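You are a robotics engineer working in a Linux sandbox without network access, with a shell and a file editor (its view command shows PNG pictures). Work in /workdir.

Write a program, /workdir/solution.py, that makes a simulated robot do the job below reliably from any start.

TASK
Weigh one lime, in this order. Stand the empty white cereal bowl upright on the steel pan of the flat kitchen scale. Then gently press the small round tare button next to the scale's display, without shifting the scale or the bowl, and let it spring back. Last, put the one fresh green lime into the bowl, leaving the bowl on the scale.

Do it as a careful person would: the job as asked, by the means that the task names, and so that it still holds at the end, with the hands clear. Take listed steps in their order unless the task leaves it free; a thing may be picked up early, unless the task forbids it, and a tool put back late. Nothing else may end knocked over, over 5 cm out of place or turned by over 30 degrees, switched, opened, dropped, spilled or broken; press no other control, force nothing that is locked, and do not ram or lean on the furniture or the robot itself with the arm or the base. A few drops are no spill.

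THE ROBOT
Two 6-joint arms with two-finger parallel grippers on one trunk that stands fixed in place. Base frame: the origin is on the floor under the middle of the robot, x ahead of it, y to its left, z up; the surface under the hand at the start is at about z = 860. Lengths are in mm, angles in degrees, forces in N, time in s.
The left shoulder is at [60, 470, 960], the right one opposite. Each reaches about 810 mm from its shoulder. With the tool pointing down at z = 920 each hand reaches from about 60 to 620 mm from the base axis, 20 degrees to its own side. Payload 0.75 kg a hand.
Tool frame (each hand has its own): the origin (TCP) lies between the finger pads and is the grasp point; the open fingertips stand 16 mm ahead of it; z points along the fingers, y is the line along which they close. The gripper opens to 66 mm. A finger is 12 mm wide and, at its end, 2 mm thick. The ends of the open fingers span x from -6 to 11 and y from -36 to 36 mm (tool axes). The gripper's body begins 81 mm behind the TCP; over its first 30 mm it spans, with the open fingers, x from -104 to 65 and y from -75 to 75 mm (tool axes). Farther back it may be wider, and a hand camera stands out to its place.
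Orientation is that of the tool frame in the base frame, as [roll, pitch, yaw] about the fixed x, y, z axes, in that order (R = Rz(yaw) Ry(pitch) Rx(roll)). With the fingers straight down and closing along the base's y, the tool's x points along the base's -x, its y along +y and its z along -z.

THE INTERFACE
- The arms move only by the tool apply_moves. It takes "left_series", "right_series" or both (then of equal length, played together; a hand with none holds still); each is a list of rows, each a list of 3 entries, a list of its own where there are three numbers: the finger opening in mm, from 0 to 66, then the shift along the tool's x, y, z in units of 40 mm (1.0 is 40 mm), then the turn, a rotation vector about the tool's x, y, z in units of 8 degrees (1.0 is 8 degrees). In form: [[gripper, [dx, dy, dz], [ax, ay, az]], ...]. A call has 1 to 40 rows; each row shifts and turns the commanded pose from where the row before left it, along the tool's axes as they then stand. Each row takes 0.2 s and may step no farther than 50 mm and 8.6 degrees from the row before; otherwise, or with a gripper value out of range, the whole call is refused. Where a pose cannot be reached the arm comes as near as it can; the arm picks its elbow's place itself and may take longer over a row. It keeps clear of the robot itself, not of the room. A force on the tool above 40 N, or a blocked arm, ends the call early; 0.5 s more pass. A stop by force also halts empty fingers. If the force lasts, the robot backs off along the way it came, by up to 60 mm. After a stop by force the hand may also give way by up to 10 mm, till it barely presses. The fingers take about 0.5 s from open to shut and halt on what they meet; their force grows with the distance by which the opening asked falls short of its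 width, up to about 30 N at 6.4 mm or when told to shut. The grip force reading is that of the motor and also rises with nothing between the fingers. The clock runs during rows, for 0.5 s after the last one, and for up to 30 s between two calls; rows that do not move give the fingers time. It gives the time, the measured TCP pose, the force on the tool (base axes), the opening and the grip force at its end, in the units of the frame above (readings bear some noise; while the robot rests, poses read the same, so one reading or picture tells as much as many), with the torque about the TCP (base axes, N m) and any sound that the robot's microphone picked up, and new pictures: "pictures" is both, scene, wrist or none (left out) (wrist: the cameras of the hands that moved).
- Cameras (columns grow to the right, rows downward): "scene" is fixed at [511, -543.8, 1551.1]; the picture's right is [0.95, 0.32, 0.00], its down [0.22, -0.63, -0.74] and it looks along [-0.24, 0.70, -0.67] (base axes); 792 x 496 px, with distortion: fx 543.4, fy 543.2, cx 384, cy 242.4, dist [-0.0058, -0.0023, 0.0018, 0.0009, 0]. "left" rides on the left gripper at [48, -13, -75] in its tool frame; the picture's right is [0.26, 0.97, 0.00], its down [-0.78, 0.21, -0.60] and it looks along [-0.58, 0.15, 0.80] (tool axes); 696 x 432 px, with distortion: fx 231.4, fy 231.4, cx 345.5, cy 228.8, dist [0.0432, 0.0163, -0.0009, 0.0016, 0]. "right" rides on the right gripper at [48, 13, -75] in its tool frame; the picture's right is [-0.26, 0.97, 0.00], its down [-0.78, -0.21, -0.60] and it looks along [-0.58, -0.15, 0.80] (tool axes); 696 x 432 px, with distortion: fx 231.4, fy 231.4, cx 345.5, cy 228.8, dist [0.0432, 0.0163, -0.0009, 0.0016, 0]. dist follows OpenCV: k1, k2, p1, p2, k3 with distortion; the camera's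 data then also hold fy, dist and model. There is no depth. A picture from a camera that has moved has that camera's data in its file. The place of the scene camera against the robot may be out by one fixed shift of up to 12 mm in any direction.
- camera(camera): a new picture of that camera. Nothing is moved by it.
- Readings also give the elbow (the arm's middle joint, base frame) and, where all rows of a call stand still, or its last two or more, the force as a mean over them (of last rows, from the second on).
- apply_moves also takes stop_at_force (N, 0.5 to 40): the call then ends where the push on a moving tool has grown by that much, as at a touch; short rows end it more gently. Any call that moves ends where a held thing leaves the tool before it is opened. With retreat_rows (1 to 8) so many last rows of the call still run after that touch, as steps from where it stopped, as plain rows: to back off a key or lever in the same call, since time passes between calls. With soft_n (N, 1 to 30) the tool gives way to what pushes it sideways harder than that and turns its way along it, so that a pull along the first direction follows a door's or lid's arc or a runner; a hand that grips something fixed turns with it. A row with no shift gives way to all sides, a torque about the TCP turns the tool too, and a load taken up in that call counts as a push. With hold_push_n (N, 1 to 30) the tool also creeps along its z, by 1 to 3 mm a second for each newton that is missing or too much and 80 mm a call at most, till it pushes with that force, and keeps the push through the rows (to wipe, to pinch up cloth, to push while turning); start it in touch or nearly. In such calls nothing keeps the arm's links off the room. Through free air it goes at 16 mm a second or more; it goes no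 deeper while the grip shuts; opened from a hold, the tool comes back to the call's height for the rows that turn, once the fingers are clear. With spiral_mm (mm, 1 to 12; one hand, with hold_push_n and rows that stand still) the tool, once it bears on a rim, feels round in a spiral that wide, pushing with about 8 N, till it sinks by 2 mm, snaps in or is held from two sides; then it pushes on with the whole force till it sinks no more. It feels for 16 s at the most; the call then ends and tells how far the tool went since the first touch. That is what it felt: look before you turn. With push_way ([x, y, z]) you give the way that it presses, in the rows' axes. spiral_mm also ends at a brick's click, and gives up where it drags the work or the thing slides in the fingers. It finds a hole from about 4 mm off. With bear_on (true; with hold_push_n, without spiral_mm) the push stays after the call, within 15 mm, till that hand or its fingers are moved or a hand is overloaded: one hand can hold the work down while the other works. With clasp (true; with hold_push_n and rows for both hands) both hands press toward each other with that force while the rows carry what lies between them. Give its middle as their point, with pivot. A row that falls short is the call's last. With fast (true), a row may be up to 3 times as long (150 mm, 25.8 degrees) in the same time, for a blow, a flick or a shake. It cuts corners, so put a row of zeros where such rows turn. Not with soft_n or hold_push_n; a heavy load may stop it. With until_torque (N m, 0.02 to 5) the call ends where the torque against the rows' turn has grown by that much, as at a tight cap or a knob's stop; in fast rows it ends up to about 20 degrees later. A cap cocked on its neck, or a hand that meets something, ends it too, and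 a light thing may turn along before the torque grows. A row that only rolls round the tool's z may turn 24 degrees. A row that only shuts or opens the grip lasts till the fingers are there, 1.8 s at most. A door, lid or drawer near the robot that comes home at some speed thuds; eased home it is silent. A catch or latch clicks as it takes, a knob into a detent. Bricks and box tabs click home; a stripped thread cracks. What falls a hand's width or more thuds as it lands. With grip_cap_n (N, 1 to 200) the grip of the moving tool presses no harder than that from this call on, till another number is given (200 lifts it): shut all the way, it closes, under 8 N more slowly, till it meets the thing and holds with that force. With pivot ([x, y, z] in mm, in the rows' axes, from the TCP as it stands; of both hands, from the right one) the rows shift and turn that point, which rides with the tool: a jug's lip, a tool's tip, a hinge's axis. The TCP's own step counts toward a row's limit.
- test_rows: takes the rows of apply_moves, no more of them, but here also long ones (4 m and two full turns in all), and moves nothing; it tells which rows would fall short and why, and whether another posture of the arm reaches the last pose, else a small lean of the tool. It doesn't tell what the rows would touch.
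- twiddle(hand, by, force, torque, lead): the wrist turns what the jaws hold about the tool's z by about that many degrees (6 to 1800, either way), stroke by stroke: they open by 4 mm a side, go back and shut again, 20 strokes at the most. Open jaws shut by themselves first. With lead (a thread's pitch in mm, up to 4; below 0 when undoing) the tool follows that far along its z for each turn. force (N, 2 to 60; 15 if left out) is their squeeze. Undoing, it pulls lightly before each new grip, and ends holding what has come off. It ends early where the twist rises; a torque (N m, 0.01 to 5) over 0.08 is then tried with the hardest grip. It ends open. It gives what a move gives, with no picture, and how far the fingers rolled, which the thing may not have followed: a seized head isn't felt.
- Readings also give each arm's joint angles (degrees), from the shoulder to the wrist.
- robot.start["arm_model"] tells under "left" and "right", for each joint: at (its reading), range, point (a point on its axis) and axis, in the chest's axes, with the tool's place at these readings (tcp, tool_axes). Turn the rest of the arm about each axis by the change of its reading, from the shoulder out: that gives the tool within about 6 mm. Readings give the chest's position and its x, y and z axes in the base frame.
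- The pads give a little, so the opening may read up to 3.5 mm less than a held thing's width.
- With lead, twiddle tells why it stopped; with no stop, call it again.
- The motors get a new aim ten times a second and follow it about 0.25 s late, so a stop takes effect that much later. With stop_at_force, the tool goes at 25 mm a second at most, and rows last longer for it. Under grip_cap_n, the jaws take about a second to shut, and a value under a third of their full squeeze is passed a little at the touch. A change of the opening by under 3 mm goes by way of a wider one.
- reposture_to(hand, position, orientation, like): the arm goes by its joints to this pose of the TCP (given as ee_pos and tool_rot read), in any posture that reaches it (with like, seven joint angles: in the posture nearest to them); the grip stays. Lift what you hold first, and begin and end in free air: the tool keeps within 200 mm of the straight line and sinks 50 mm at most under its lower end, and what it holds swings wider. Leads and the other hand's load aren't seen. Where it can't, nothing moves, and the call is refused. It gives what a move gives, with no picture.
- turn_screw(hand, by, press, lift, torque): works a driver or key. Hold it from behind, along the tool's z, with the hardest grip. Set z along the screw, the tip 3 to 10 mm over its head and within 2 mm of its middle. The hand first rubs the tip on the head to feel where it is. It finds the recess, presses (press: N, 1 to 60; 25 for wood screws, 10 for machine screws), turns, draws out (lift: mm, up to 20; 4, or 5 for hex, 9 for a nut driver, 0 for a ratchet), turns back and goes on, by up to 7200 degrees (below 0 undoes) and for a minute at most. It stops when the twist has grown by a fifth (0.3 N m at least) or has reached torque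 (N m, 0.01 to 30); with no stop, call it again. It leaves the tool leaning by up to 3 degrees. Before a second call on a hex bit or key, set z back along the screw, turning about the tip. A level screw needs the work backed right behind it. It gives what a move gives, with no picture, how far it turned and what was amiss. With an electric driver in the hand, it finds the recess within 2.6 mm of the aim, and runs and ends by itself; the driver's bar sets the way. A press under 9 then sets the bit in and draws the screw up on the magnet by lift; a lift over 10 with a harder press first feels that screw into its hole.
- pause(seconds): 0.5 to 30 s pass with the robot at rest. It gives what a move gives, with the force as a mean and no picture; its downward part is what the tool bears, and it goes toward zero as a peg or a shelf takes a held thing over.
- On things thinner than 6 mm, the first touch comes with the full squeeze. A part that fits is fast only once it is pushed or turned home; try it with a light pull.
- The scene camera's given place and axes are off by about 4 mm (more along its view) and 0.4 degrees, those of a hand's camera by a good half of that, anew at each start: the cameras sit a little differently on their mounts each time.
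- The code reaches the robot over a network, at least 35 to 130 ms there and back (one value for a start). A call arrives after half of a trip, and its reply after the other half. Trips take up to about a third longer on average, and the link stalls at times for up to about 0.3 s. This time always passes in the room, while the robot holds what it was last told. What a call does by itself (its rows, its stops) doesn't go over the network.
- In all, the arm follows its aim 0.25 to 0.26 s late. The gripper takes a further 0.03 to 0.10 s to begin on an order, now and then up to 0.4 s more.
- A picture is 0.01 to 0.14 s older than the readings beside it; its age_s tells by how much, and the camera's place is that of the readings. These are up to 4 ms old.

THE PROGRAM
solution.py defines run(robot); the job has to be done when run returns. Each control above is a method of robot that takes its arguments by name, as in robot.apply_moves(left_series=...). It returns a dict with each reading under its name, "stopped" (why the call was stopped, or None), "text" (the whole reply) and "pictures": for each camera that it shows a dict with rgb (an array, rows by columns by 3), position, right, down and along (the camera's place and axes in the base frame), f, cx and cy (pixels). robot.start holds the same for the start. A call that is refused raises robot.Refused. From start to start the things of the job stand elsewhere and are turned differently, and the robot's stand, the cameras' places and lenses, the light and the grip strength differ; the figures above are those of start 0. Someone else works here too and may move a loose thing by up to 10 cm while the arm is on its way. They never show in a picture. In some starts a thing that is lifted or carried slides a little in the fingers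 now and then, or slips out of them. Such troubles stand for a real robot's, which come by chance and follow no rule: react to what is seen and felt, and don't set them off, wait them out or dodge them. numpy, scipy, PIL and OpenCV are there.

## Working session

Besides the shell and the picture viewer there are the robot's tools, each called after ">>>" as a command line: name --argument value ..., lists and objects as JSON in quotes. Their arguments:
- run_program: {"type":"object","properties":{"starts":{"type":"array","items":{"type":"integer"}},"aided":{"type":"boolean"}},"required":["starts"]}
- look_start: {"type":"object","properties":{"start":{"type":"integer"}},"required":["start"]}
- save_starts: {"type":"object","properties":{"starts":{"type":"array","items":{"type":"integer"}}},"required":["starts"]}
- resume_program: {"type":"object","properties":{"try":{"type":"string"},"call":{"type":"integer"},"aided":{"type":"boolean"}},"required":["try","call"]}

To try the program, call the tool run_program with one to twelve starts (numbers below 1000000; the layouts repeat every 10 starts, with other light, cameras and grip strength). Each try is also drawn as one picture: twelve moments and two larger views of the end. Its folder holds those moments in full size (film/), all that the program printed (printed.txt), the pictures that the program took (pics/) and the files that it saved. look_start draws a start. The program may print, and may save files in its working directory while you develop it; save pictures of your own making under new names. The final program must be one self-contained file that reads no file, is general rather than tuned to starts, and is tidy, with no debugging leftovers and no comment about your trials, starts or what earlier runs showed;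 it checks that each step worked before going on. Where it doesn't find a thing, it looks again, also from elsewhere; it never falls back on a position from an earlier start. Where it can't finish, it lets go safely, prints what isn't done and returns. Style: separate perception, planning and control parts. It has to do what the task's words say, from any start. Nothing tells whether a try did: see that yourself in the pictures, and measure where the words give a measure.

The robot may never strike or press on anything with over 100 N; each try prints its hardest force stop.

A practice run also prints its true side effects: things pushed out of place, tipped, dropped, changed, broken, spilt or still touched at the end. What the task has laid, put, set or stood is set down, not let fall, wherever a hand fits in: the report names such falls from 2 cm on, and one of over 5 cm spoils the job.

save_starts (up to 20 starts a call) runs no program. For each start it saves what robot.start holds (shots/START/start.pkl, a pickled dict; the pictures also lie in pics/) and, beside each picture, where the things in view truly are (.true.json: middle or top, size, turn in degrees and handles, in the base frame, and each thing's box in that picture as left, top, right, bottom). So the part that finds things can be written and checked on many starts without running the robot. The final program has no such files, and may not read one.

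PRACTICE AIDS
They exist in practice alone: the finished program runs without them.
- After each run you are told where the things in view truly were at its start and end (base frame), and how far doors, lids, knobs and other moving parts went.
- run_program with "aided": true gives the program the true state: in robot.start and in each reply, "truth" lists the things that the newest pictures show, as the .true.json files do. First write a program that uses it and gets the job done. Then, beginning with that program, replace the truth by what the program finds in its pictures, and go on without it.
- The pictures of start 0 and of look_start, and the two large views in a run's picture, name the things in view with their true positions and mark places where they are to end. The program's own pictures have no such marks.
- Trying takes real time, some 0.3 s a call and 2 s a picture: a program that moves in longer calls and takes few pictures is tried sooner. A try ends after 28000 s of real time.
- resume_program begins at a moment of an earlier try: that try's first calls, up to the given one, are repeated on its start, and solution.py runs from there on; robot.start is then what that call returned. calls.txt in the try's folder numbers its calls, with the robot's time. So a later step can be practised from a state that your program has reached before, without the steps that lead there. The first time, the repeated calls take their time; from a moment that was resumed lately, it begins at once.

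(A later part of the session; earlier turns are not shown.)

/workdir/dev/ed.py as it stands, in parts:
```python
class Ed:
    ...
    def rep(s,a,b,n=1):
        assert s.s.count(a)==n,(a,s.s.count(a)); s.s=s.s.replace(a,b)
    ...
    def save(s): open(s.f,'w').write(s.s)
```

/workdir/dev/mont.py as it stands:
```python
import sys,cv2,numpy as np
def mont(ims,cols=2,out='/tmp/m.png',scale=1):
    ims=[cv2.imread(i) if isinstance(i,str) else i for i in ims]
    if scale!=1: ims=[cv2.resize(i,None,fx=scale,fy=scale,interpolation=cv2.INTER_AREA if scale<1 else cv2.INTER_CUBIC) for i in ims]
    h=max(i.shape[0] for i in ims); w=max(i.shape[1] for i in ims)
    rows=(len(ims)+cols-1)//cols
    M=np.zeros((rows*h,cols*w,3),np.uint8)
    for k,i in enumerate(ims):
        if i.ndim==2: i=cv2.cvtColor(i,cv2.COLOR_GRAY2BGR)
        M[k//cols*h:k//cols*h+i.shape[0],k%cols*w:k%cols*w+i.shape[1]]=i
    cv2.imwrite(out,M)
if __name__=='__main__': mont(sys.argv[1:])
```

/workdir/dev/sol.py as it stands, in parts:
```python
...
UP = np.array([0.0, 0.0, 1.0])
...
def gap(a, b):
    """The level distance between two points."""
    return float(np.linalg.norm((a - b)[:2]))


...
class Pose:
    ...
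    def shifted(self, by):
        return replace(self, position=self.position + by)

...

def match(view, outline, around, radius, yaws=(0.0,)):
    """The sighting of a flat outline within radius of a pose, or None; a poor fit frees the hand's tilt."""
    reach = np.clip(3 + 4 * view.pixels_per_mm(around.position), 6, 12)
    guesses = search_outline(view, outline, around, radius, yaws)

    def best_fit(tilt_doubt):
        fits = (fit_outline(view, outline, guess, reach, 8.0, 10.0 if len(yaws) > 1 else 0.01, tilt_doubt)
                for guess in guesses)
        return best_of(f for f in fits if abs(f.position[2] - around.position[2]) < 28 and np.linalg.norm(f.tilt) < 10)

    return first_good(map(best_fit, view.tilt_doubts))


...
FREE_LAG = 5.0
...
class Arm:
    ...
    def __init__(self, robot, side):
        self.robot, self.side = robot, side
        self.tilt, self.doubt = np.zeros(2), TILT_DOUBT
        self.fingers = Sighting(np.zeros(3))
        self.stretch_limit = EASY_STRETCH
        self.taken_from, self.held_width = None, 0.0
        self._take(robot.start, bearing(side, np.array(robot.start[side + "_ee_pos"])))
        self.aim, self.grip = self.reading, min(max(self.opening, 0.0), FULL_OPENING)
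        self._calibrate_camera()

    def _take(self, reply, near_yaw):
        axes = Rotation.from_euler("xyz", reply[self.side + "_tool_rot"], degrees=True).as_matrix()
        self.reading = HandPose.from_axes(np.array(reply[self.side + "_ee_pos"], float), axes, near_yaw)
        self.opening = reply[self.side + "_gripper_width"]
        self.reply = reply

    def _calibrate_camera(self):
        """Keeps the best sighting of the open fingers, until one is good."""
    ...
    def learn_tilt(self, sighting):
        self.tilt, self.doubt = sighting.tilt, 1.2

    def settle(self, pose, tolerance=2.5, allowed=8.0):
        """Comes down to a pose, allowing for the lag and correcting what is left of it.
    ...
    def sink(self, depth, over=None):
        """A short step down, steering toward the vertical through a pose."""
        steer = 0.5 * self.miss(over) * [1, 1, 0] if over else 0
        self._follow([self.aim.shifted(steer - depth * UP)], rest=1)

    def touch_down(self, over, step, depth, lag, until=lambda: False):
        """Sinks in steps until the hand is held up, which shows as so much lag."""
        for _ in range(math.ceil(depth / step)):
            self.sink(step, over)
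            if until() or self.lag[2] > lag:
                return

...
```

```bash
cd /workdir/dev && cat sol.py | sed -n 800,1200p; cat build.sh nt.sh
```

```text
            if halt:
                self.stretch_limit = max(self.stretch_limit - 8, EASY_STRETCH - 24)
                raise Setback(f"the {self.side} arm was stopped ({halt})")

    def _anchor(self):
        """Commands the aim outright: rows only step it, and the start or a stop leave it uncertain."""
        angles = Rotation.from_matrix(self.aim.axes).as_euler("xyz", degrees=True)
        reply = self.robot.reposture_to(hand=self.side, position=self.aim.position.tolist(),
                                        orientation=angles.tolist(), like=self.reply[self.side + "_joint angles"])
        self._take(reply, self.aim.yaw)

    @property
    def holding(self):
        return self.taken_from is not None and self.opening > EMPTY_OPENING

    @property
    def lag(self):
        return self.reading.position - self.aim.position

    def parts(self):
        """Points that span the fingers, the gripper's body and the forearm."""
        hand = self.reading.place(hand_points(self.opening))
        behind = self.reading.local(hand)[:, 2] < -60
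        wrist = self.reading.place(WRIST) + 60 * STAR
        elbow = self.reply[self.side + "_elbow"] + 60 * STAR
        return hand[~behind], np.vstack([hand[behind], wrist]), np.vstack([wrist, elbow])

    def move(self, *poses, step=25.0):
        """Aims at the poses in turn; the hand ends up to a joint's slack off the last."""
        self._follow([pose.tilted(self.tilt) for pose in poses], step)

    def look(self, *poses, rest=2):
        """Moves, comes to rest and takes a picture."""
        self._follow([pose.tilted(self.tilt) for pose in poses], rest=rest, pictures="wrist")
        self._calibrate_camera()
        return View(self.reply["pictures"][self.side], self)

    def learn_tilt(self, sighting):
        self.tilt, self.doubt = sighting.tilt, 1.2

    def settle(self, pose, tolerance=2.5, allowed=8.0):
        """Comes down to a pose, allowing for the lag and correcting what is left of it.

        It never corrects upward, which would only take up the joints' slack.
        """
        for _ in range(4):
            miss = self.miss(pose)
            self.move(pose.shifted(self.aim.position + miss - pose.position), step=12.0)
            if self.lag[2] > FREE_LAG + 3:
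                self._follow([self.aim.shifted(self.lag[2] * UP)])
                break
            if np.linalg.norm(self.miss(pose)) < tolerance:
                break
        if np.linalg.norm(self.miss(pose)) > allowed:
            raise Setback(f"the {self.side} hand was held up on its way in")

    def miss(self, pose):
        return np.minimum(pose.position - self.reading.position, [np.inf, np.inf, 0])

    def sink(self, depth, over=None):
        """A short step down, steering toward the vertical through a pose."""
        steer = 0.5 * self.miss(over) * [1, 1, 0] if over else 0
        self._follow([self.aim.shifted(steer - depth * UP)], rest=1)

    def touch_down(self, over, step, depth, lag, until=lambda: False):
        """Sinks in steps until the hand is held up, which shows as so much lag."""
        for _ in range(math.ceil(depth / step)):
            self.sink(step, over)
            if until() or self.lag[2] > lag:
                return

    def set_grip(self, opening):
        self.grip = opening
        self._follow([], rest=3)

    def grasp(self, narrowest, widest):
        self.set_grip(0.0)
        if not narrowest < self.opening < widest:
            self.set_grip(min(self.opening + 30, FULL_OPENING))
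            raise Setback(f"the {self.side} hand did not get a proper grip")
        self.taken_from, self.held_width = self.reading.tilted(-self.tilt), self.opening

    def release(self, opening):
        self.taken_from = None
        self.set_grip(opening)

    def withdraw(self, height=CLEAR_Z):
        """Backs out upward. The joints' slack is taken up first, or the hand would start off sideways."""
        if self.aim.position[2] < height:
            lifted = self.aim.shifted(min(JOINT_SLACK, height - self.aim.position[2]) * UP)
            back = -self.aim.axes[:, 2] / -self.aim.axes[2, 2] - UP
            way = UP + back * min(1.0, math.tan(math.radians(WALL_SLOPE)) / max(np.linalg.norm(back), 1e-6))
            self._follow([lifted, lifted.shifted((height - lifted.position[2]) * way)], step=18.0)

    def set_down(self, pose):
        """Lowers what is held until it is borne, at the pose or sooner if it has slid, and lets go of it."""
        self.settle(pose.shifted(24 * UP), tolerance=4.0, allowed=20.0)
        self.touch_down(pose, step=3.5, depth=60.0, lag=np.clip(self.lag[2], -7, 1.5) + 4.5,
                        until=lambda: self.reading.position[2] < pose.position[2] - 7)
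        self.release(min(self.opening + 30, FULL_OPENING))

    def put_back(self):
        """Returns what is held to where it was taken from."""
        home = self.taken_from
        height = max(self.aim.position[2], home.position[2] + 80)
        if gap(self.reading.position, home.position) > 15:
            self.withdraw(height if self.held_width < 30 else CLEAR_Z)
            self.move(home.at_height(self.aim.position[2]))
        self.set_down(home)

    def park(self):
        goal = parking_pose(self.side)
        if np.linalg.norm(self.aim.position - goal.position) > 20:
            self.withdraw()
            self.grip = FULL_OPENING
            self.move(goal)
            self._anchor()


# ----------------------------------------------------------------------------------------------------
# The job
# ----------------------------------------------------------------------------------------------------

MAX_ROUNDS = 18
STEPS = ("the bowl is not standing on the scale", "the scale is not tared", "the lime is not in the bowl")


class Job:
    """Surveys the counter, does the first step that is not done, and so on until all is seen to be done."""

    def __init__(self, robot):
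        self.robot = robot
        self.arms = {side: Arm(robot, side) for side in SHOULDERS}
        self.scale = self.bowl = self.lime = None
        self.offsets = {side: np.zeros(3) for side in SHOULDERS}
        self.tared = False
        self.regrips = 0
        self.steps_done = 0

    def work(self):
        for rounds_left in reversed(range(MAX_ROUNDS)):
            try:
                self.clear_hands()
                self.survey()
                self.steps_done = self.count_steps_done()
                if self.steps_done == len(STEPS) or not rounds_left:
                    return
                (self.stand_bowl, self.press_tare, self.put_lime)[self.steps_done]()
            except (Setback, self.robot.Refused) as trouble:
                print(f"Setback: {trouble}.")

    def count_steps_done(self):
        if not stands_on_pan(self.bowl, self.scale, 36 if self.tared else 26):
            return 0
        if not self.tared:
            return 1
        return 3 if lies_in(self.lime, self.bowl) else 2

    def clear_hands(self):
        for arm in self.arms.values():
            if arm.holding:
                arm.put_back()
            arm.taken_from = None
            arm.park()

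    # Looking

    def scene_view(self):
        return View(self.robot.camera(camera="scene")["pictures"]["scene"])

    def views(self):
        """The scene camera's view, then those of each hand from several places."""
        yield self.scene_view()
        for arm in self.arms.values():
            for pose in lookout_poses(arm.side):
                yield arm.look(pose)
            arm.park()
        yield self.scene_view()

    def survey(self):
        """Finds the things anew; the lime need not be found until its turn has come."""
        scale = bowl = lime = None
        for view in self.views():
            if not (scale and bowl):
                new_scale, new_bowl = find_scale_and_bowl(view, scale or self.scale)
                scale, bowl = new_scale or scale, new_bowl or bowl
            if scale and bowl:
                lime = find_lime(view, scale, bowl)
                if lime or not self.tared:
                    break
        else:
            raise Setback("the " + ("lime" if scale and bowl else "bowl" if scale else "scale") + " was not found")
        self.scale, self.bowl, self.lime = scale, bowl, lime
        self.clear_hands()

    def as_felt_by(self, arm, thing):
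        """A surveyed thing in the frame of an arm's readings."""
        return thing.shifted(self.offsets[arm.side])

    def sight(self, arm, pose, track, last):
        """Looks for a thing from a pose, and from others above it if need be."""
        for shift in ((0, 0, 0), (-10, 0, -45), (-15, 25, -70), (30, -35, -90)):
            sighting = track(arm.look(pose.shifted(pose.axes @ shift)), last)
            if sighting:
                return sighting
        raise Setback(f"the {arm.side} hand's camera lost sight of its goal")

    @staticmethod
    def planned(arm, pose):
        if pose is None:
            raise Setback(f"the goal is out of the {arm.side} arm's reach")
        return pose

    def close_in(self, arm, track, sighting, plan, distances):
        """Nears a thing in stages with a look at each, and starts over where it has moved.

        Gives the last sighting and the pose planned for it.
        """
        stage = 0
        for _ in range(3 * len(distances)):
            pose = self.planned(arm, plan(sighting))
            if stage == len(distances):
                return sighting, pose
            last, sighting = sighting, self.sight(arm, pose.backed(distances[stage]), track, sighting)
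            if track is not track_lime:
                arm.learn_tilt(sighting)
            if gap(sighting.position, last.position) < (15 if stage else 35):
                stage += 1
            elif stage:
                arm.withdraw()
                stage = 0
        raise Setback("the goal did not hold still")

    def scale_tracker(self, arm):
        bowl = self.as_felt_by(arm, self.bowl).place(BOWL_SURFACE)
        return lambda view, last: track_scale(view.without(bowl), last)

    def note_offset(self, arm, scale):
        offset = scale.position - self.scale.position
        if np.linalg.norm(offset) > 45:
            raise Setback("the scale was moved")
        self.offsets[arm.side] = offset

    # The steps

    def stand_bowl(self):
        arm = self.arms[best_side((self.bowl.position, 0), (self.scale.place(PAN_CENTRE), 0))]
        scale, _ = self.close_in(arm, self.scale_tracker(arm), self.as_felt_by(arm, self.scale),
                                 lambda scale: plan_bowl_grip(arm, bowl_place(scale, self.lime), scale), (160,))
        self.note_offset(arm, scale)
        arm.grip = RIM_OPENING
        bowl, grip = self.close_in(arm, track_bowl, self.as_felt_by(arm, self.bowl),
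                                   lambda bowl: plan_bowl_grip(arm, bowl, scale), (150, 98, 60))
        arm.settle(grip)
        arm.grasp(EMPTY_OPENING, 22.0)
        self.tared = self.tared and lies_in(self.lime, self.bowl)
        height = max(self.bowl_goal(arm).position[2], grip.position[2]) + BOWL_CARRY_HEIGHT
        lifted = rim_grip(arm.side, Pose(bowl.position)).at_height(height)
        arm.move(grip.at_height(height), lifted, step=15.0)
        self.check_hold(arm)
        arm.set_down(self.carry_bowl(arm, lifted))

    def bowl_goal(self, arm):
        return rim_grip(arm.side, self.as_felt_by(arm, bowl_place(self.scale, self.lime)))

    def inspect_load(self, arm):
        """Sees where the scale is now, and gives how far the bowl hangs aside and how far it droops."""
        offset = self.offsets[arm.side]
        expected, heading = bowl_in_hand(arm)
        expected = expected.shifted(-offset)
        view = self.scene_view().without(*(part - offset for part in arm.parts()))
        bowl = find_carried_bowl(view, expected, heading) or expected
        scale = track_scale(view.without(bowl.place(BOWL_SURFACE)), self.scale, radius=130, twist=24)
        if scale and gap(scale.position, self.scale.position) > 8:
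            self.scale = scale
        return bowl.position - expected.position, np.linalg.norm(bowl.slant)

    def check_hold(self, arm):
        """A bowl that has slid hangs aside or droops, and the fingers stand wider or closer on its wall."""
        aside, droop = self.inspect_load(arm)
        leeway = 2 * self.regrips
        if np.linalg.norm(aside) > 24 or droop > 15 + leeway or abs(arm.opening - arm.held_width) > 4 + leeway:
            self.regrips += 1
            raise Setback("the bowl slid in the fingers")

    def carry_bowl(self, arm, start):
        """Brings the bowl over the pan, wherever that is by now, and gives the pose to set it down at."""
        for _ in range(3):
            scale, goal = self.scale, self.bowl_goal(arm)
            if stretch(arm, goal) > EASY_STRETCH:
                break
            arm.move(*plan_bowl_carry(start, goal), step=15.0)
            aside, _ = self.inspect_load(arm)
            if self.scale is scale:
                return goal.shifted(-np.clip(aside, -12, 12))
            start = goal
        raise Setback("the scale was moved away")

    def press_tare(self):
        arm = self.arms[best_side((self.scale.place(BUTTON_TOP), 0))]
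        track = self.scale_tracker(arm)

        def plan(scale):
            return plan_press(arm, scale, self.bowl.shifted(scale.position - self.scale.position))

        scale, _ = self.close_in(arm, track, self.as_felt_by(arm, self.scale), plan, (130,))
        self.note_offset(arm, scale)
        arm.grip = 0.0
        scale, press = self.close_in(arm, track, scale, plan, (66, 36))

        def clicked():
            return "click" in str(arm.reply.get("heard"))

        arm.settle(press.shifted(10 * UP), tolerance=3.0)
        arm.touch_down(press, step=2.0, depth=30.0, lag=FREE_LAG + 5, until=clicked)
        heard = clicked()
        if heard:
            arm.sink(3.5)
        arm.move(press.shifted(115 * UP))
        for _ in range(3):
            view = arm.look(rest=10)
            scale = track(view, scale) or scale
            zero = reads_zero(view, scale)
            if zero:
                break
        self.tared = heard if zero is None else zero
        if not self.tared:
            raise Setback("the display did not go to zero")

    def put_lime(self):
        arm = self.arms[lime_side(self.lime, self.bowl.position)]
        scale, bowl, lime = (self.as_felt_by(arm, thing) for thing in (self.scale, self.bowl, self.lime))
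        _, grip = self.close_in(arm, track_lime, lime, lambda lime: plan_lime_grip(arm, lime, scale, bowl),
                                (130, 75, 45))
        arm.settle(grip)
        arm.grasp(35.0, 62.0)

        def plan(bowl):
            return plan_lime_release(arm, bowl)

        distances = (110, 72, 42)
        arm.move(*plan_lime_carry(grip, self.planned(arm, plan(bowl)).backed(distances[0]), bowl))
        seen, release = self.close_in(arm, track_bowl_past_lime, bowl, plan, distances)
        if not stands_on_pan(seen, scale, 45):
            raise Setback("the bowl was moved off the pan")
        arm.settle(release, tolerance=6.5, allowed=18.0)
        arm.release(min(max(RELEASE_OPENING, arm.opening + 9), FULL_OPENING))

    def finish(self):
        """Leaves the hands empty and clear, and tells what is not done."""
        for _ in range(3):
            try:
                self.clear_hands()
                break
            except (Setback, self.robot.Refused) as trouble:
                print(f"Setback: {trouble}.")
        if self.steps_done < len(STEPS):
            print("Not done: " + "; ".join(STEPS[self.steps_done:]) + ".")
        else:
            print("Done: the bowl is on the scale, tared, with the lime in it.")


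def run(robot):
    job = Job(robot)
    job.work()
    job.finish()
cd /workdir/dev; cat sol.py harness.py > ../solution.py
# compact notes of the latest run of a start
d=$(ls -d /workdir/runs/*_start$1 | tail -1)
awk '/^#/{printf "\n%s",$0;next} /^        lag/{sub(/ +/," ");sub(/ rot .* stretch/," st");sub(/ q .*/,"");printf "%s",$0;next} {printf "\n%s",$0}' $d/notes.txt | sed -E 's/ slant \[ ?-?0\. +-?0\.\]//; s/ tilt \[ ?-?0\. +-?0\.\]//; s/  +/ /g' | cut -c1-220
```

```bash
cd /workdir/dev && cat harness.py; sh nt.sh 78; cat lg.py
```

```text
# ---- development harness ----
import pickle as _pickle, traceback as _tb, time as _time
_WATCH=['find_fingers','track_scale','track_bowl','track_lime','find_lime','find_scale_and_bowl','reads_zero','find_carried_bowl','plan_lime_release']
_LOG=[]; _NOTES=open('notes.txt','w')
np.set_printoptions(suppress=True,precision=1,linewidth=220)
def note(*a): print(*a,file=_NOTES,flush=True)
def _pack(r):
    r=dict(r); r['pictures']={k:{**p,'rgb':cv2.imencode('.png',np.ascontiguousarray(p['rgb']))[1]} for k,p in r.get('pictures',{}).items()}; return r
class _Recorder:
    def __init__(s,robot): s._r=robot; s.start=robot.start; s.Refused=robot.Refused; _LOG.append(('start',{},_pack(robot.start)))
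    def __getattr__(s,name):
        def call(**kw):
            r=getattr(s._r,name)(**kw); _LOG.append((name,kw,_pack(r))); o=''
            for h in ('left','right'):
                if h+'_series' in kw or kw.get('hand')==h:
                    o+=f" {h[0]} n{len(kw.get(h+'_series',[]))} {r[h+'_ee_pos']} F{r[h+'_ft_force']} w{r[h+'_gripper_width']}/{r[h+'_grasp_force']}"
            extra={k:v for k,v in kw.items() if 'series' not in k and k!='pictures'}
            known=('t:','left','right','chest','taken')
            words=[l for l in r['text'].split('\n') if not l.startswith(known)]
            note(f"#{len(_LOG)-1} t{r.get('t')}{o} {extra or ''} {list(r['pictures']) or ''} {r['stopped'] or ''} {words or ''}")
            return r
        return call
def _watch(name):
    f=globals()[name]
    def g(*a,**k):
        t=_time.process_time(); r=f(*a,**k)
        for x in (r if isinstance(r,tuple) else [r]):
            if isinstance(x,Sighting): note(f'    {name}: {x.position} yaw {x.yaw:.1f} slant {x.slant} tilt {x.tilt} sup {x.support:.2f} seen {x.seen:.2f} ({_time.process_time()-t:.1f}s)')
            elif isinstance(x,Pose): note(f'    {name}: {x.position} yaw {x.yaw:.1f} lean {np.linalg.norm(x.slant):.0f}')
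            else: note(f'    {name}: {x}')
        return r
    globals()[name]=g
for _n in _WATCH:
    if _n in globals(): _watch(_n)
_follow=Arm._follow
def _f(s,*a,**k):
    _follow(s,*a,**k); print(f'        lag {s.lag} rot {s.reading.slant-s.aim.slant} {s.reading.yaw-s.aim.yaw:.1f} stretch {np.linalg.norm(s.aim.place(WRIST)-SHOULDERS[s.side]):.0f} q {np.array(s.reply[s.side+"_joint angles"])[4:]}',file=_NOTES)
Arm._follow=_f
_il=Job.inspect_load
def _i(s,a):
    e=bowl_in_hand(a)[0].shifted(-s.offsets[a.side]); note('    expected',e.position); return _il(s,a)
Job.inspect_load=_i
_print=print
def print(*a,**k):
    _print(*a,**k)
    if 'file' not in k: _print('>>>',*a,file=_NOTES,flush=True)
_run=run
def run(robot):
    try: _run(_Recorder(robot))
    except BaseException: note(_tb.format_exc()); raise
    finally: _pickle.dump(_LOG,open('log.pkl','wb'))

 find_fingers: [ 1.9 -2.7 -2.6] yaw 0.0 sup 0.89 seen 1.00 (2.0s)
 find_fingers: [ 3.1 0.3 -1.5] yaw 0.0 sup 0.88 seen 1.00 (1.9s)
#1 t8.0 l n17 [151.0, 231.8, 1118.9] F[4.9, -12.1, 7.5] w66.0/0.1 lag [ 1. -3.2 -1.1] st 439
#2 t8.8 l n0 [150.4, 232.7, 1118.2] F[-0.2, -4.3, 4.0] w66.0/0.1 {'hand': 'left', 'position': [150.0, 235.0, 1120.0], 'orientation': [180.0, 0.0, 65.00000000000001], 'like': [69.3, -18.8, 0.0, 98.1, -0.2, 100.6, -45.2]} 
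#3 t12.7 r n17 [152.7, -232.6, 1119.3] F[5.0, 10.8, 8.5] w66.0/0.0 lag [ 2.7 2.4 -0.7] st 439
#4 t13.5 r n0 [150.8, -233.3, 1117.6] F[1.8, 5.6, 5.5] w66.0/0.0 {'hand': 'right', 'position': [150.0, -235.0, 1120.0], 'orientation': [180.0, 0.0, -65.00000000000001], 'like': [68.8, -18.7, 0.0, 98.0, -0.3, 100.8, -45.8
#5 tNone {'camera': 'scene'} ['scene'] 
 find_scale_and_bowl: [533.1 26.7 891.2] yaw 0.1 sup 0.99 seen 1.00 (3.0s)
 find_scale_and_bowl: [493. 227.1 941.2] yaw -0.0 sup 0.91 seen 1.00 (3.0s)
 find_lime: [ 304.3 -169.4 896.8] yaw 108.4 sup 0.82 seen 1.00 (0.1s)
#6 t20.3 l n15 [442.1, 105.6, 1077.7] F[-16.3, 14.2, -9.9] w66.0/0.0 ['left'] lag [-1.9 0.9 -9.3] st 550
 track_scale: [529.3 26.3 884.7] yaw 0.8 tilt [-3. -0.2] sup 0.94 seen 0.92 (0.3s)
#7 t23.3 l n10 [377.5, 284.8, 1043.6] F[11.0, -8.1, 5.9] w55.6/0.0 ['left'] lag [ 1.6 -0.4 -9.7] st 396
 track_bowl: [492.9 229.2 930.5] yaw 0.0 tilt [-3.5 -1.2] sup 0.94 seen 0.84 (0.6s)
#8 t25.6 l n5 [394.5, 276.9, 1001.5] F[1.8, -2.3, 8.0] w55.6/0.0 ['left'] lag [-2. -0.2 0.5] st 375
 track_bowl: [488.3 229.9 934.7] yaw -0.0 tilt [-2.9 -1.3] sup 0.94 seen 0.81 (0.2s)
#9 t27.3 l n4 [403.9, 272.3, 969.5] F[1.6, 0.2, 8.1] w55.6/0.0 ['left'] lag [-0.9 1.3 -0.6] st 367
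 track_bowl: [488.9 230. 933.9] yaw -0.0 tilt [-2.7 -1.5] sup 0.93 seen 0.73 (0.2s)
#10 t29.3 l n6 [424.9, 260.6, 913.4] F[-0.3, -0.5, 4.7] w55.6/0.0 lag [-1.4 2.1 -1.1] st 364
#11 t30.7 l n3 [425.9, 260.1, 913.1] F[1.5, 1.2, 7.6] w9.6/32.4 lag [-0.4 1.6 -1.4] st 364
#12 t32.7 l n7 [422.9, 261.1, 974.2] F[0.1, 1.0, -13.6] w9.6/33.0 lag [ -2.5 1.3 -24.5] st 402
 expected [ 490.3 231.8 1000.7]
#13 tNone {'camera': 'scene'} ['scene'] 
 find_carried_bowl: [ 492.6 221.1 1000.7] yaw -0.0 slant [7.4 3.1] sup 0.99 seen 0.88 (0.7s)
 track_scale: [533.7 25.6 893.5] yaw -0.0 sup 0.97 seen 1.00 (0.3s)
#14 t37.4 l n15 [482.6, 67.5, 959.1] F[-18.7, 17.0, -8.4] w9.6/32.8 lag [ -2.6 4.7 -15.6] st 539
 expected [540.9 23.7 985.6]
#15 tNone {'camera': 'scene'} ['scene'] 
 find_carried_bowl: [540.5 20. 985.6] yaw -0.0 slant [ 3.4 -2.8] sup 0.96 seen 0.90 (0.6s)
 track_scale: [533.5 25.5 892.7] yaw 0.0 sup 1.00 seen 0.67 (0.4s)
#16 t39.3 l n1 [484.7, 64.6, 956.0] F[-18.7, 17.8, -8.7] w9.6/33.1 lag [ -3.5 2.7 -16.3] st 541
#17 t40.3 l n2 [485.4, 64.6, 955.5] F[-7.1, 5.5, -0.7] w9.6/33.1 lag [ -3.3 1.8 -13.3] st 540
#18 t41.2 l n2 [487.2, 64.2, 955.6] F[4.2, -4.2, 4.9] w9.6/33.0 lag [-1.6 0.4 -9.7] st 538
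#19 t42.2 l n2 [486.3, 65.4, 949.6] F[5.1, -5.6, 3.8] w9.6/33.3 lag [ -1.7 0.4 -12.2] st 535
#20 t43.1 l n2 [485.7, 66.1, 945.9] F[6.4, -7.3, 3.3] w9.6/33.4 lag [ -2. 0.5 -12.4] st 533
#21 t44.1 l n2 [485.8, 66.3, 942.4] F[5.5, -6.8, 3.2] w9.6/33.1 lag [ -1.9 0.5 -12.4] st 532
#22 t45.0 l n2 [485.1, 66.9, 938.8] F[0.8, -3.1, 1.9] w9.6/33.7 lag [ -2.5 1. -12.5] st 531
#23 t46.0 l n2 [485.6, 66.8, 936.6] F[5.0, -4.9, 4.6] w9.6/33.5 lag [ -2.3 1.1 -11.2] st 530
#24 t47.0 l n2 [485.9, 66.2, 934.2] F[3.8, -4.8, 4.6] w9.6/32.9 lag [ -2. 0.6 -10.1] st 529
#25 t47.9 l n2 [486.6, 66.0, 932.5] F[4.2, -4.7, 5.2] w9.6/33.0 lag [-1.2 0.2 -8.3] st 528
#26 t48.9 l n2 [487.3, 65.7, 930.9] F[8.6, -7.5, 7.6] w9.6/33.4 lag [ 0. -0.4 -6.4] st 526
#27 t49.8 l n2 [488.1, 66.2, 929.8] F[11.2, -10.6, 11.6] w9.6/33.3 lag [ 1.6 -0.3 -4. ] st 524
#28 t50.8 l n2 [487.9, 66.4, 929.5] F[11.2, -10.0, 13.1] w9.6/33.3 lag [ 2.7 -0.3 -0.8] st 522
#29 t52.1 l n3 [486.9, 67.0, 926.5] F[3.8, -2.0, 4.9] w39.6/0.1 lag [ 1.7 0.3 -3.8] st 522
#30 t54.1 l n7 [463.5, 86.2, 999.9] F[-2.1, 1.8, -9.6] w39.6/0.1 lag [ -0.8 -1.6 -30.1] st 533
#31 t57.6 l n15 [154.9, 230.9, 1116.4] F[4.6, -10.8, 6.9] w65.6/0.0 lag [ 4.9 -4.1 -3.6] st 433
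#32 t58.4 l n0 [152.7, 231.3, 1115.3] F[5.9, -10.2, 8.4] w65.6/0.0 {'hand': 'left', 'position': [150.0, 235.0, 1120.0], 'orientation': [177.47385622177538, 1.8478651559084929, 64.95925412005066], 'like': [69.0, -19.9, 0.
#33 tNone {'camera': 'scene'} ['scene'] 
 track_scale: [533.6 25.5 893. ] yaw -0.0 sup 0.98 seen 0.80 (0.3s)
 find_scale_and_bowl: [533.6 25.5 893. ] yaw -0.0 sup 0.98 seen 0.80 (0.9s)
 find_scale_and_bowl: [547.1 18.8 961. ] yaw 0.0 sup 0.96 seen 1.00 (0.9s)
 find_lime: [ 305.4 -169.7 898.6] yaw 109.2 sup 0.82 seen 1.00 (0.2s)
#34 t63.5 r n16 [413.5, -67.8, 1027.5] F[-11.7, -11.9, -4.3] w66.0/0.1 ['right'] lag [-2.2 -2.2 -6.5] st 531
 track_scale: [525.4 12.1 885. ] yaw -6.2 tilt [-1.8 1. ] sup 0.96 seen 0.63 (0.3s)
#35 t65.6 r n5 [417.3, -52.7, 964.8] F[2.9, 2.0, 6.7] w0.0/23.8 ['right'] lag [-0.9 -1.1 -1.9] st 520
 track_scale: [531.7 8.1 879.1] yaw -6.7 tilt [-1.7 1. ] sup 0.98 seen 0.47 (0.3s)
#36 t67.5 r n4 [429.3, -47.0, 929.4] F[-1.9, -1.2, 4.9] w0.0/24.7 ['right'] lag [-2. -0.8 -3.5] st 520
 track_scale: [539.6 9.3 868. ] yaw -7.1 tilt [-1.7 1.1] sup 0.76 seen 0.28 (1.1s)
#37 t70.0 r n4 [445.2, -35.5, 894.7] F[-15.2, -15.8, 1.2] w0.0/24.3 ['heard: click'] lag [-4.6 -2. -7.2] st 533
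#38 t71.0 r n2 [446.1, -34.6, 894.8] F[-15.3, -16.0, 2.7] w0.0/25.3 lag [-4.9 -1.7 -5.1] st 534
#39 t72.0 r n2 [447.3, -34.0, 894.6] F[-16.7, -14.8, 4.9] w0.0/24.4 lag [-4.6 -1.3 -3.3] st 534
#40 t72.9 r n2 [448.1, -33.1, 894.6] F[-8.0, -8.6, 6.6] w0.0/24.4 lag [-4. -0.2 -1.3] st 534
#41 t73.9 r n2 [449.0, -32.5, 894.8] F[-1.6, -0.2, 8.8] w0.0/24.1 lag [-3. 1. 0.9] st 533
#42 t74.8 r n2 [449.4, -32.3, 894.1] F[4.1, 7.1, 13.6] w0.0/24.3 lag [-2. 2. 2.2] st 531
#43 t75.8 r n2 [449.5, -32.3, 894.1] F[6.5, 10.3, 15.1] w0.0/24.3 lag [-1. 3. 4.2] st 529
#44 t76.7 r n2 [449.5, -32.5, 894.1] F[7.5, 10.7, 16.2] w0.0/24.6 lag [-0.2 3.8 6.2] st 528
#45 t77.7 r n2 [449.5, -32.7, 894.0] F[10.0, 12.2, 15.7] w0.0/24.2 lag [0.7 4.5 8.1] st 526
#46 t78.6 r n2 [449.5, -32.8, 894.0] F[10.4, 12.1, 16.2] w0.0/24.5 lag [ 1.5 5.2 10.1] st 524
#47 t80.2 r n5 [447.9, -36.2, 969.0] F[-0.8, -0.5, -8.8] w0.0/24.1 lag [ 0.1 -1.9 -34.4] st 565
#48 t82.7 r n10 [447.8, -35.8, 971.2] F[-0.8, -2.3, -9.6] w0.0/24.5 ['right'] lag [ 0. -1.5 -32.2] st 565
 track_scale: [530.5 13.7 879.5] yaw -5.8 tilt [-0.9 1.1] sup 0.92 seen 0.69 (0.3s)
 reads_zero: True
#49 t84.2 r n3 [448.3, -35.1, 1004.0] F[-7.2, -7.9, -8.7] w0.0/24.6 lag [ 0.5 -0.8 -26. ] st 576
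#50 t87.8 r n15 [153.8, -230.7, 1113.7] F[5.5, 11.5, 6.8] w66.2/0.0 lag [ 3.8 4.3 -6.3] st 443
#51 t88.6 r n0 [152.2, -231.7, 1113.8] F[4.2, 9.3, 4.3] w66.2/0.1 {'hand': 'right', 'position': [150.0, -235.0, 1120.0], 'orientation': [178.27135526569566, -1.1214629782603136, -64.9830806034889], 'like': [68.5, -16.6, 
#52 tNone {'camera': 'scene'} ['scene'] 
 track_scale: [533.7 25.5 893.4] yaw -0.0 sup 0.99 seen 0.80 (0.2s)
 find_scale_and_bowl: [533.7 25.5 893.4] yaw -0.0 sup 0.99 seen 0.80 (0.7s)
 find_scale_and_bowl: [547.2 18.6 961.4] yaw 0.0 sup 0.96 seen 1.00 (0.7s)
 find_lime: [ 305.6 -169.8 899. ] yaw 109.5 sup 0.82 seen 1.00 (0.1s)
#53 t92.0 r n9 [283.0, -194.8, 1023.7] F[-3.1, -1.3, 3.6] w66.2/0.0 ['right'] lag [-1.3 0.1 -2.3] st 426
 track_lime: [ 293.4 -174.6 891.1] yaw 108.8 tilt [-1.7 1.1] sup 0.97 seen 1.00 (0.1s)
#54 t94.0 r n5 [285.0, -181.0, 970.6] F[0.1, 0.8, 6.1] w66.2/0.0 ['right'] lag [-0.5 -0.3 -1. ] st 405
 track_lime: [ 296.4 -177.3 888.5] yaw 107.1 tilt [-1.7 1.1] sup 0.92 seen 1.00 (0.2s)
#55 t95.8 r n4 [290.3, -179.7, 939.5] F[1.2, 1.8, 7.8] w66.2/0.0 ['right'] lag [-0.8 0.3 0.3] st 393
 track_lime: [ 299.2 -177.8 887. ] yaw 105.6 tilt [-1.7 1.1] sup 0.88 seen 1.00 (0.2s)
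#56 t97.6 r n4 [297.3, -175.5, 893.0] F[1.9, 2.7, 7.0] w66.2/0.1 lag [-1.4 0.4 0.1] st 382
#57 t99.0 r n3 [297.6, -175.8, 892.2] F[-0.9, -0.5, 5.7] w41.6/30.7 lag [-1.1 0.1 -0.7] st 382
 plan_lime_release: [538.4 6.1 932.5] yaw 214.8 lean 36
#58 t104.2 r n23 [417.1, -81.6, 1008.7] F[-2.7, -1.9, -8.6] w41.6/29.8 lag [ -0.6 1.4 -27.8] st 518
 plan_lime_release: [538.4 6.1 932.5] yaw 214.8 lean 36
#59 t106.1 r n6 [481.4, -31.7, 1010.1] F[-15.0, -17.2, -6.1] w41.6/30.4 ['right'] lag [ -3.9 -0.9 -11.4] st 551
 track_bowl: [549. 4.9 939.7] yaw -0.0 tilt [1.8 4.1] sup 1.00 seen 0.47 (0.5s)
 plan_lime_release: [548.4 5.8 918.8] yaw 214.2 lean 36
#60 t108.3 r n5 [510.9, -19.5, 964.9] F[-17.5, -17.2, -3.3] w41.6/30.0 ['right'] lag [ -2.5 -1.5 -12.2] st 560
 track_bowl: [548.5 7.6 941. ] yaw -0.0 tilt [1.9 4.2] sup 1.00 seen 0.34 (0.2s)
 plan_lime_release: [547.9 8.4 920.9] yaw 214.4 lean 37
#61 t110.0 r n4 [523.8, -7.9, 940.9] F[-19.2, -19.9, -2.0] w41.6/29.2 ['right'] lag [ -3.2 -2. -13.6] st 567
 track_bowl: [549.2 9.1 941.3] yaw -0.0 tilt [1.9 4.5] sup 1.00 seen 0.33 (0.1s)
 plan_lime_release: [548.6 9.9 921.3] yaw 214.4 lean 37
#62 t111.6 r n4 [548.9, 10.5, 922.0] F[-23.5, -23.9, -3.8] w41.6/30.3 lag [ -2.9 -1.5 -12.9] st 592
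#63 t113.0 r n3 [549.7, 11.2, 923.3] F[-23.2, -23.8, -3.3] w54.4/0.0 lag [ -2.1 -0.8 -11.6] st 592
#64 t114.9 r n7 [534.6, -5.3, 994.1] F[24.0, 24.8, 4.9] w54.4/0.0 lag [ 4.1 0.7 -35.9] st 596
#65 t119.3 r n19 [153.2, -229.5, 1114.7] F[6.9, 10.8, 8.1] w66.1/0.1 lag [ 3.2 5.5 -5.3] st 439
#66 t120.1 r n0 [152.0, -231.4, 1113.8] F[5.6, 11.6, 8.4] w66.1/0.1 {'hand': 'right', 'position': [150.0, -235.0, 1120.0], 'orientation': [176.71928611547318, 3.5765299810799367, -65.10245595721224], 'like': [65.2, -17.7
#67 tNone {'camera': 'scene'} ['scene'] 
 track_scale: [533.7 25.4 893.5] yaw -0.0 sup 0.98 seen 0.80 (0.4s)
 find_scale_and_bowl: [533.7 25.4 893.5] yaw -0.0 sup 0.98 seen 0.80 (1.0s)
 find_scale_and_bowl: [547.1 18.9 961.5] yaw 0.0 sup 0.96 seen 1.00 (1.0s)
 find_lime: [553.7 31. 924.5] yaw 59.3 sup 1.00 seen 1.00 (0.2s)
>>> Done: the bowl is on the scale, tared, with the lime in it.
import pickle,cv2,glob,sys,numpy as np
from mont import mont
def folder(n): return sorted(glob.glob(f'/workdir/runs/*_start{n}'))[-1] if str(n).isdigit() else '/workdir/runs/'+n
def load(n):
    L=pickle.load(open(folder(n)+'/log.pkl','rb'))
    for _,_,r in L:
        for p in r['pictures'].values(): p['rgb']=cv2.imdecode(p['rgb'],1)
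    return L
if __name__=='__main__':
    L=load(sys.argv[1]); ims=[]
    for a in sys.argv[4:]:
        k=int(a.rstrip('sw'))
        for c,p in L[k][2]['pictures'].items():
            if a[-1]=='s' and c!='scene' or a[-1]=='w' and c=='scene': continue
            im=p['rgb'][...,::-1].copy(); cv2.putText(im,f'{k} {c}',(5,25),0,0.9,(0,255,255),2); ims.append(im)
    mont(ims,int(sys.argv[2]),scale=float(sys.argv[3]))
```

```bash
cd /workdir/dev && python lg.py 78 2 1.0 35w 36w && for s in $(seq 36 83); do d=$(ls -d /workdir/runs/01[4-7]_start$s 2>/dev/null| tail -1); [ -z "$d" ] && continue; echo -n "$s: "; grep -A1 "w0.0/.*\['right'\]\|w0.0/.*\['left'\]" $d/notes.txt >/dev/null; sh nt.sh $s | grep -A1 "w0.0/.*\['\(right\|left\)'\]" | grep track_scale | sed -E 's/ track_scale: //; s/yaw [-0-9.]+ //; s/tilt \[[^]]*\] //; s/\([0-9.]+s\)//' | tr '\n' '|'; echo; done
```

```text
38: [533.5 9.2 874.7] sup 0.93 seen 0.55 |[536.4 7.9 874.1] sup 0.80 seen 0.32 |[532.9 12.3 874.5] sup 0.90 seen 0.73 |
40: [527.1 23.8 874.2] sup 0.92 seen 0.51 |[526. 23.6 874. ] sup 0.80 seen 0.42 |[528.2 22.5 873.6] sup 0.97 seen 0.63 |
43: [526.8 28.9 883.5] sup 0.98 seen 0.52 |[528.1 27.7 884.3] sup 0.95 seen 0.39 |[525.7 30. 884.7] sup 0.94 seen 0.72 |
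44: [483. -25.7 876.5] sup 0.96 seen 0.52 |[483.3 -24.9 876.2] sup 0.97 seen 0.46 |[483.1 -24.4 876. ] sup 0.95 seen 0.72 |
45: [523.3 -16.1 879.6] sup 0.97 seen 0.59 |[523.2 -15.7 879.2] sup 0.95 seen 0.41 |[524.7 -16.9 878.9] sup 0.99 seen 0.72 |
46: [479.6 -32.4 879. ] sup 0.98 seen 0.53 |[481.7 -33.9 878.8] sup 0.98 seen 0.44 |[478. -30.1 879. ] sup 0.88 seen 0.73 |
47: [479.5 -14.8 878.6] sup 0.97 seen 0.58 |[477. -14.6 877.5] sup 0.96 seen 0.48 |[481. -16. 877.1] sup 0.96 seen 0.72 |
48: 
49: 
50: [530.1 29. 872.1] sup 0.95 seen 0.55 |[529.8 28.9 871.7] sup 0.89 seen 0.44 |[530.9 27.8 871.5] sup 0.98 seen 0.72 |
51: 
52: 
53: 
54: 
55: [530.5 -14.6 876.7] sup 0.95 seen 0.62 |[528.3 -14.4 877.1] sup 0.92 seen 0.41 |[531.4 -16.2 876.9] sup 0.99 seen 0.71 |
56: [478.5 -32.4 879.8] sup 0.96 seen 0.55 |[480.4 -33.6 879.1] sup 0.95 seen 0.46 |[476.9 -30.4 879.6] sup 0.97 seen 0.73 |
57: [481.6 -13.3 876.2] sup 0.97 seen 0.66 |[478.7 -13.8 877.2] sup 0.96 seen 0.51 |[482.6 -15.1 876.6] sup 0.98 seen 0.72 |
58: [537.6 7.9 879. ] sup 0.96 seen 0.54 |[541.1 8.2 876.9] sup 0.98 seen 0.27 |[536.7 12.2 878.9] sup 0.95 seen 0.72 |
59: [478.6 -23.8 880.1] sup 0.97 seen 0.53 |[478.8 -23.7 879.5] sup 0.97 seen 0.44 |[477.4 -22.9 879.7] sup 0.89 seen 0.73 |
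60: 
61: 
62: [477. -35.9 879.9] sup 0.98 seen 0.56 |[479.6 -36.4 878.8] sup 0.90 seen 0.42 |[474. -31.2 880.4] sup 0.94 seen 0.74 |
63: 
64: 
65: [524.3 -17.1 883.2] sup 0.97 seen 0.62 |[523.8 -17.1 882.9] sup 0.95 seen 0.41 |[526. -18.8 883. ] sup 0.99 seen 0.70 |
66: 
67: 
68: 
69: [479.5 -24.5 880.4] sup 0.95 seen 0.52 |[479.8 -24.8 879.7] sup 0.95 seen 0.37 |[478.8 -24. 879.7] sup 0.95 seen 0.73 |
70: [528.2 25. 874.3] sup 0.85 seen 0.43 |[529.1 25.7 871.4] sup 0.72 seen 0.27 |[530. 23.8 873. ] sup 0.98 seen 0.71 |
71: [475.4 -17.1 883.8] sup 0.94 seen 0.52 |[476.3 -19. 882.1] sup 0.93 seen 0.40 |[474.8 -16.6 882.6] sup 0.98 seen 0.71 |
72: [479.1 -32.5 878.7] sup 0.92 seen 0.41 |[481.5 -33.8 878. ] sup 0.77 seen 0.36 |[482.2 -29. 877.1] sup 0.97 seen 0.55 |
73: 
74: [482. -28.1 879.5] sup 0.97 seen 0.58 |[481.9 -27.7 878.8] sup 0.98 seen 0.45 |[482.6 -26.8 878.7] sup 0.94 seen 0.74 |
75: [528.1 -13.2 880.2] sup 0.98 seen 0.50 |[526.8 -13.5 878.9] sup 0.95 seen 0.42 |[530.2 -14.6 878.7] sup 0.96 seen 0.72 |
76: [479.3 -32.4 877.9] sup 1.00 seen 0.50 |[481.2 -32.9 877.2] sup 0.96 seen 0.39 |[476.9 -29.8 878.1] sup 0.96 seen 0.72 |
77: 
78: [531.7 8.1 879.1] sup 0.98 seen 0.47 |[539.6 9.3 868. ] sup 0.76 seen 0.28 |[530.5 13.7 879.5] sup 0.92 seen 0.69 |
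79: [477.4 -24.9 881.8] sup 0.97 seen 0.52 |[478.7 -24.8 880.8] sup 0.98 seen 0.39 |[476.8 -23.6 881.4] sup 0.96 seen 0.72 |
80: [530.6 26.3 875. ] sup 0.96 seen 0.48 |[530.1 26.9 874.2] sup 0.93 seen 0.34 |[532.1 25.5 874.4] sup 0.99 seen 0.71 |
81: 
82: 
83: [524.2 26.5 884.9] sup 0.98 seen 0.53 |[525.8 25.1 885.4] sup 0.99 seen 0.39 |[523.3 28.9 884.7] sup 0.94 seen 0.72 |
```

View /tmp/m.png

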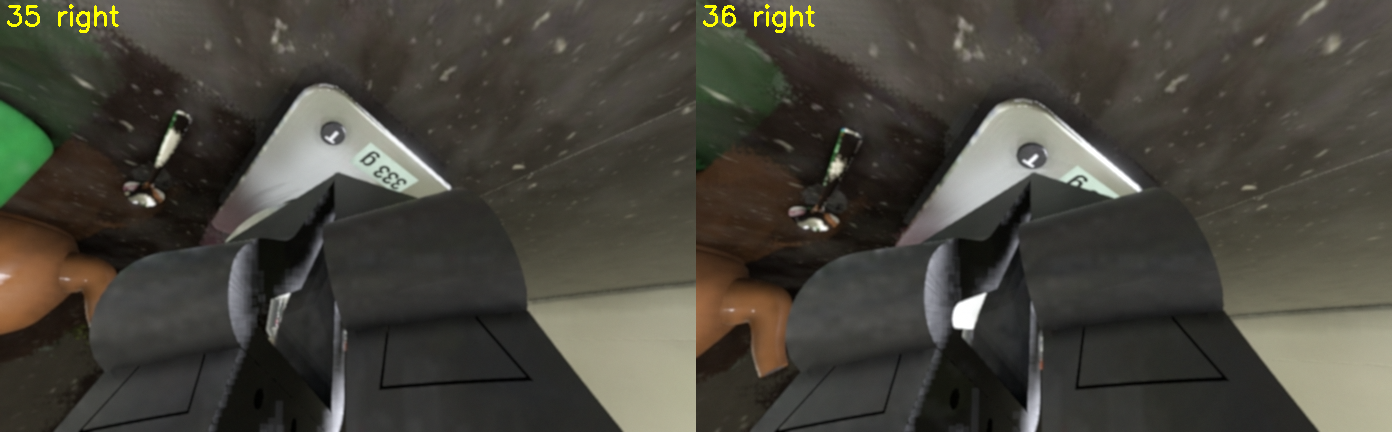

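```bash
cd /workdir/dev && cat ed.py && python - <<'EOF'
from ed import Ed
e=Ed()
e.rep('''def match(view, outline, around, radius, yaws=(0.0,)):''','''def steadier(last, new):
    """The new sighting, unless it fits less well and puts a thing that has stayed in place at another height."""
    misfit = new.support < min(last.support, 0.85) and abs(new.position[2] - last.position[2]) > 5
    return last if misfit and gap(new.position, last.position) < 15 else new


def match(view, outline, around, radius, yaws=(0.0,)):''')
e.rep('''            if track is not track_lime:
                arm.learn_tilt(sighting)
''','''            if isinstance(last, Sighting) and last.by_hand:
                sighting = steadier(last, sighting)
            if track is not track_lime:
                arm.learn_tilt(sighting)
''') if False else None
e.rep('''            if track is not track_lime:
                arm.learn_tilt(sighting)
''','''            if stage:
                sighting = steadier(last, sighting)
            if track is not track_lime:
                arm.learn_tilt(sighting)
''')
e.rep('''        self.taken_from, self.held_width = None, 0.0
''','''        self.taken_from, self.held_width = None, 0.0
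        self.heard_click = False
''')
e.rep('''        self.reply = reply

''','''        self.heard_click |= "click" in str(reply.get("heard"))
        self.reply = reply

''')
e.rep('''
        def clicked():
            return "click" in str(arm.reply.get("heard"))

        arm.settle(press.shifted(10 * UP), tolerance=3.0)
        arm.touch_down(press, step=2.0, depth=30.0, lag=FREE_LAG + 5, until=clicked)
        heard = clicked()
        if heard:
            arm.sink(3.5)
''','''        arm.heard_click = False
        arm.settle(press.shifted(10 * UP), tolerance=3.0)
        arm.touch_down(press, step=2.0, depth=30.0, lag=FREE_LAG + 5, until=lambda: arm.heard_click)
        if arm.heard_click:
            arm.sink(3.5)
''')
e.rep('''self.tared = heard if zero is None else zero''','''self.tared = arm.heard_click if zero is None else zero''')
e.save()
EOF
diff sol.py sol_v14.py; sh build.sh
```

```text
class Ed:
    def __init__(s,f='/workdir/dev/sol.py'): s.f=f; s.s=open(f).read()
    def rep(s,a,b,n=1):
        assert s.s.count(a)==n,(a,s.s.count(a)); s.s=s.s.replace(a,b)
    def block(s,a,b,new):
        i=s.s.index(a); j=s.s.index(b,i+1); s.s=s.s[:i]+new+s.s[j:]
    def save(s): open(s.f,'w').write(s.s)
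388,393d387
< def steadier(last, new):
<     """The new sighting, unless it fits less well and puts a thing that has stayed in place at another height."""
<     misfit = new.support < min(last.support, 0.85) and abs(new.position[2] - last.position[2]) > 5
<     return last if misfit and gap(new.position, last.position) < 15 else new
< 
< 
765d758
<         self.heard_click = False
774d766
<         self.heard_click |= "click" in str(reply.get("heard"))
1032,1033d1023
<             if stage:
<                 sighting = steadier(last, sighting)
1119c1109,1112
<         arm.heard_click = False
---
> 
>         def clicked():
>             return "click" in str(arm.reply.get("heard"))
> 
1121,1122c1114,1116
<         arm.touch_down(press, step=2.0, depth=30.0, lag=FREE_LAG + 5, until=lambda: arm.heard_click)
<         if arm.heard_click:
---
>         arm.touch_down(press, step=2.0, depth=30.0, lag=FREE_LAG + 5, until=clicked)
>         heard = clicked()
>         if heard:
1131c1125
<         self.tared = arm.heard_click if zero is None else zero
---
>         self.tared = heard if zero is None else zero
```

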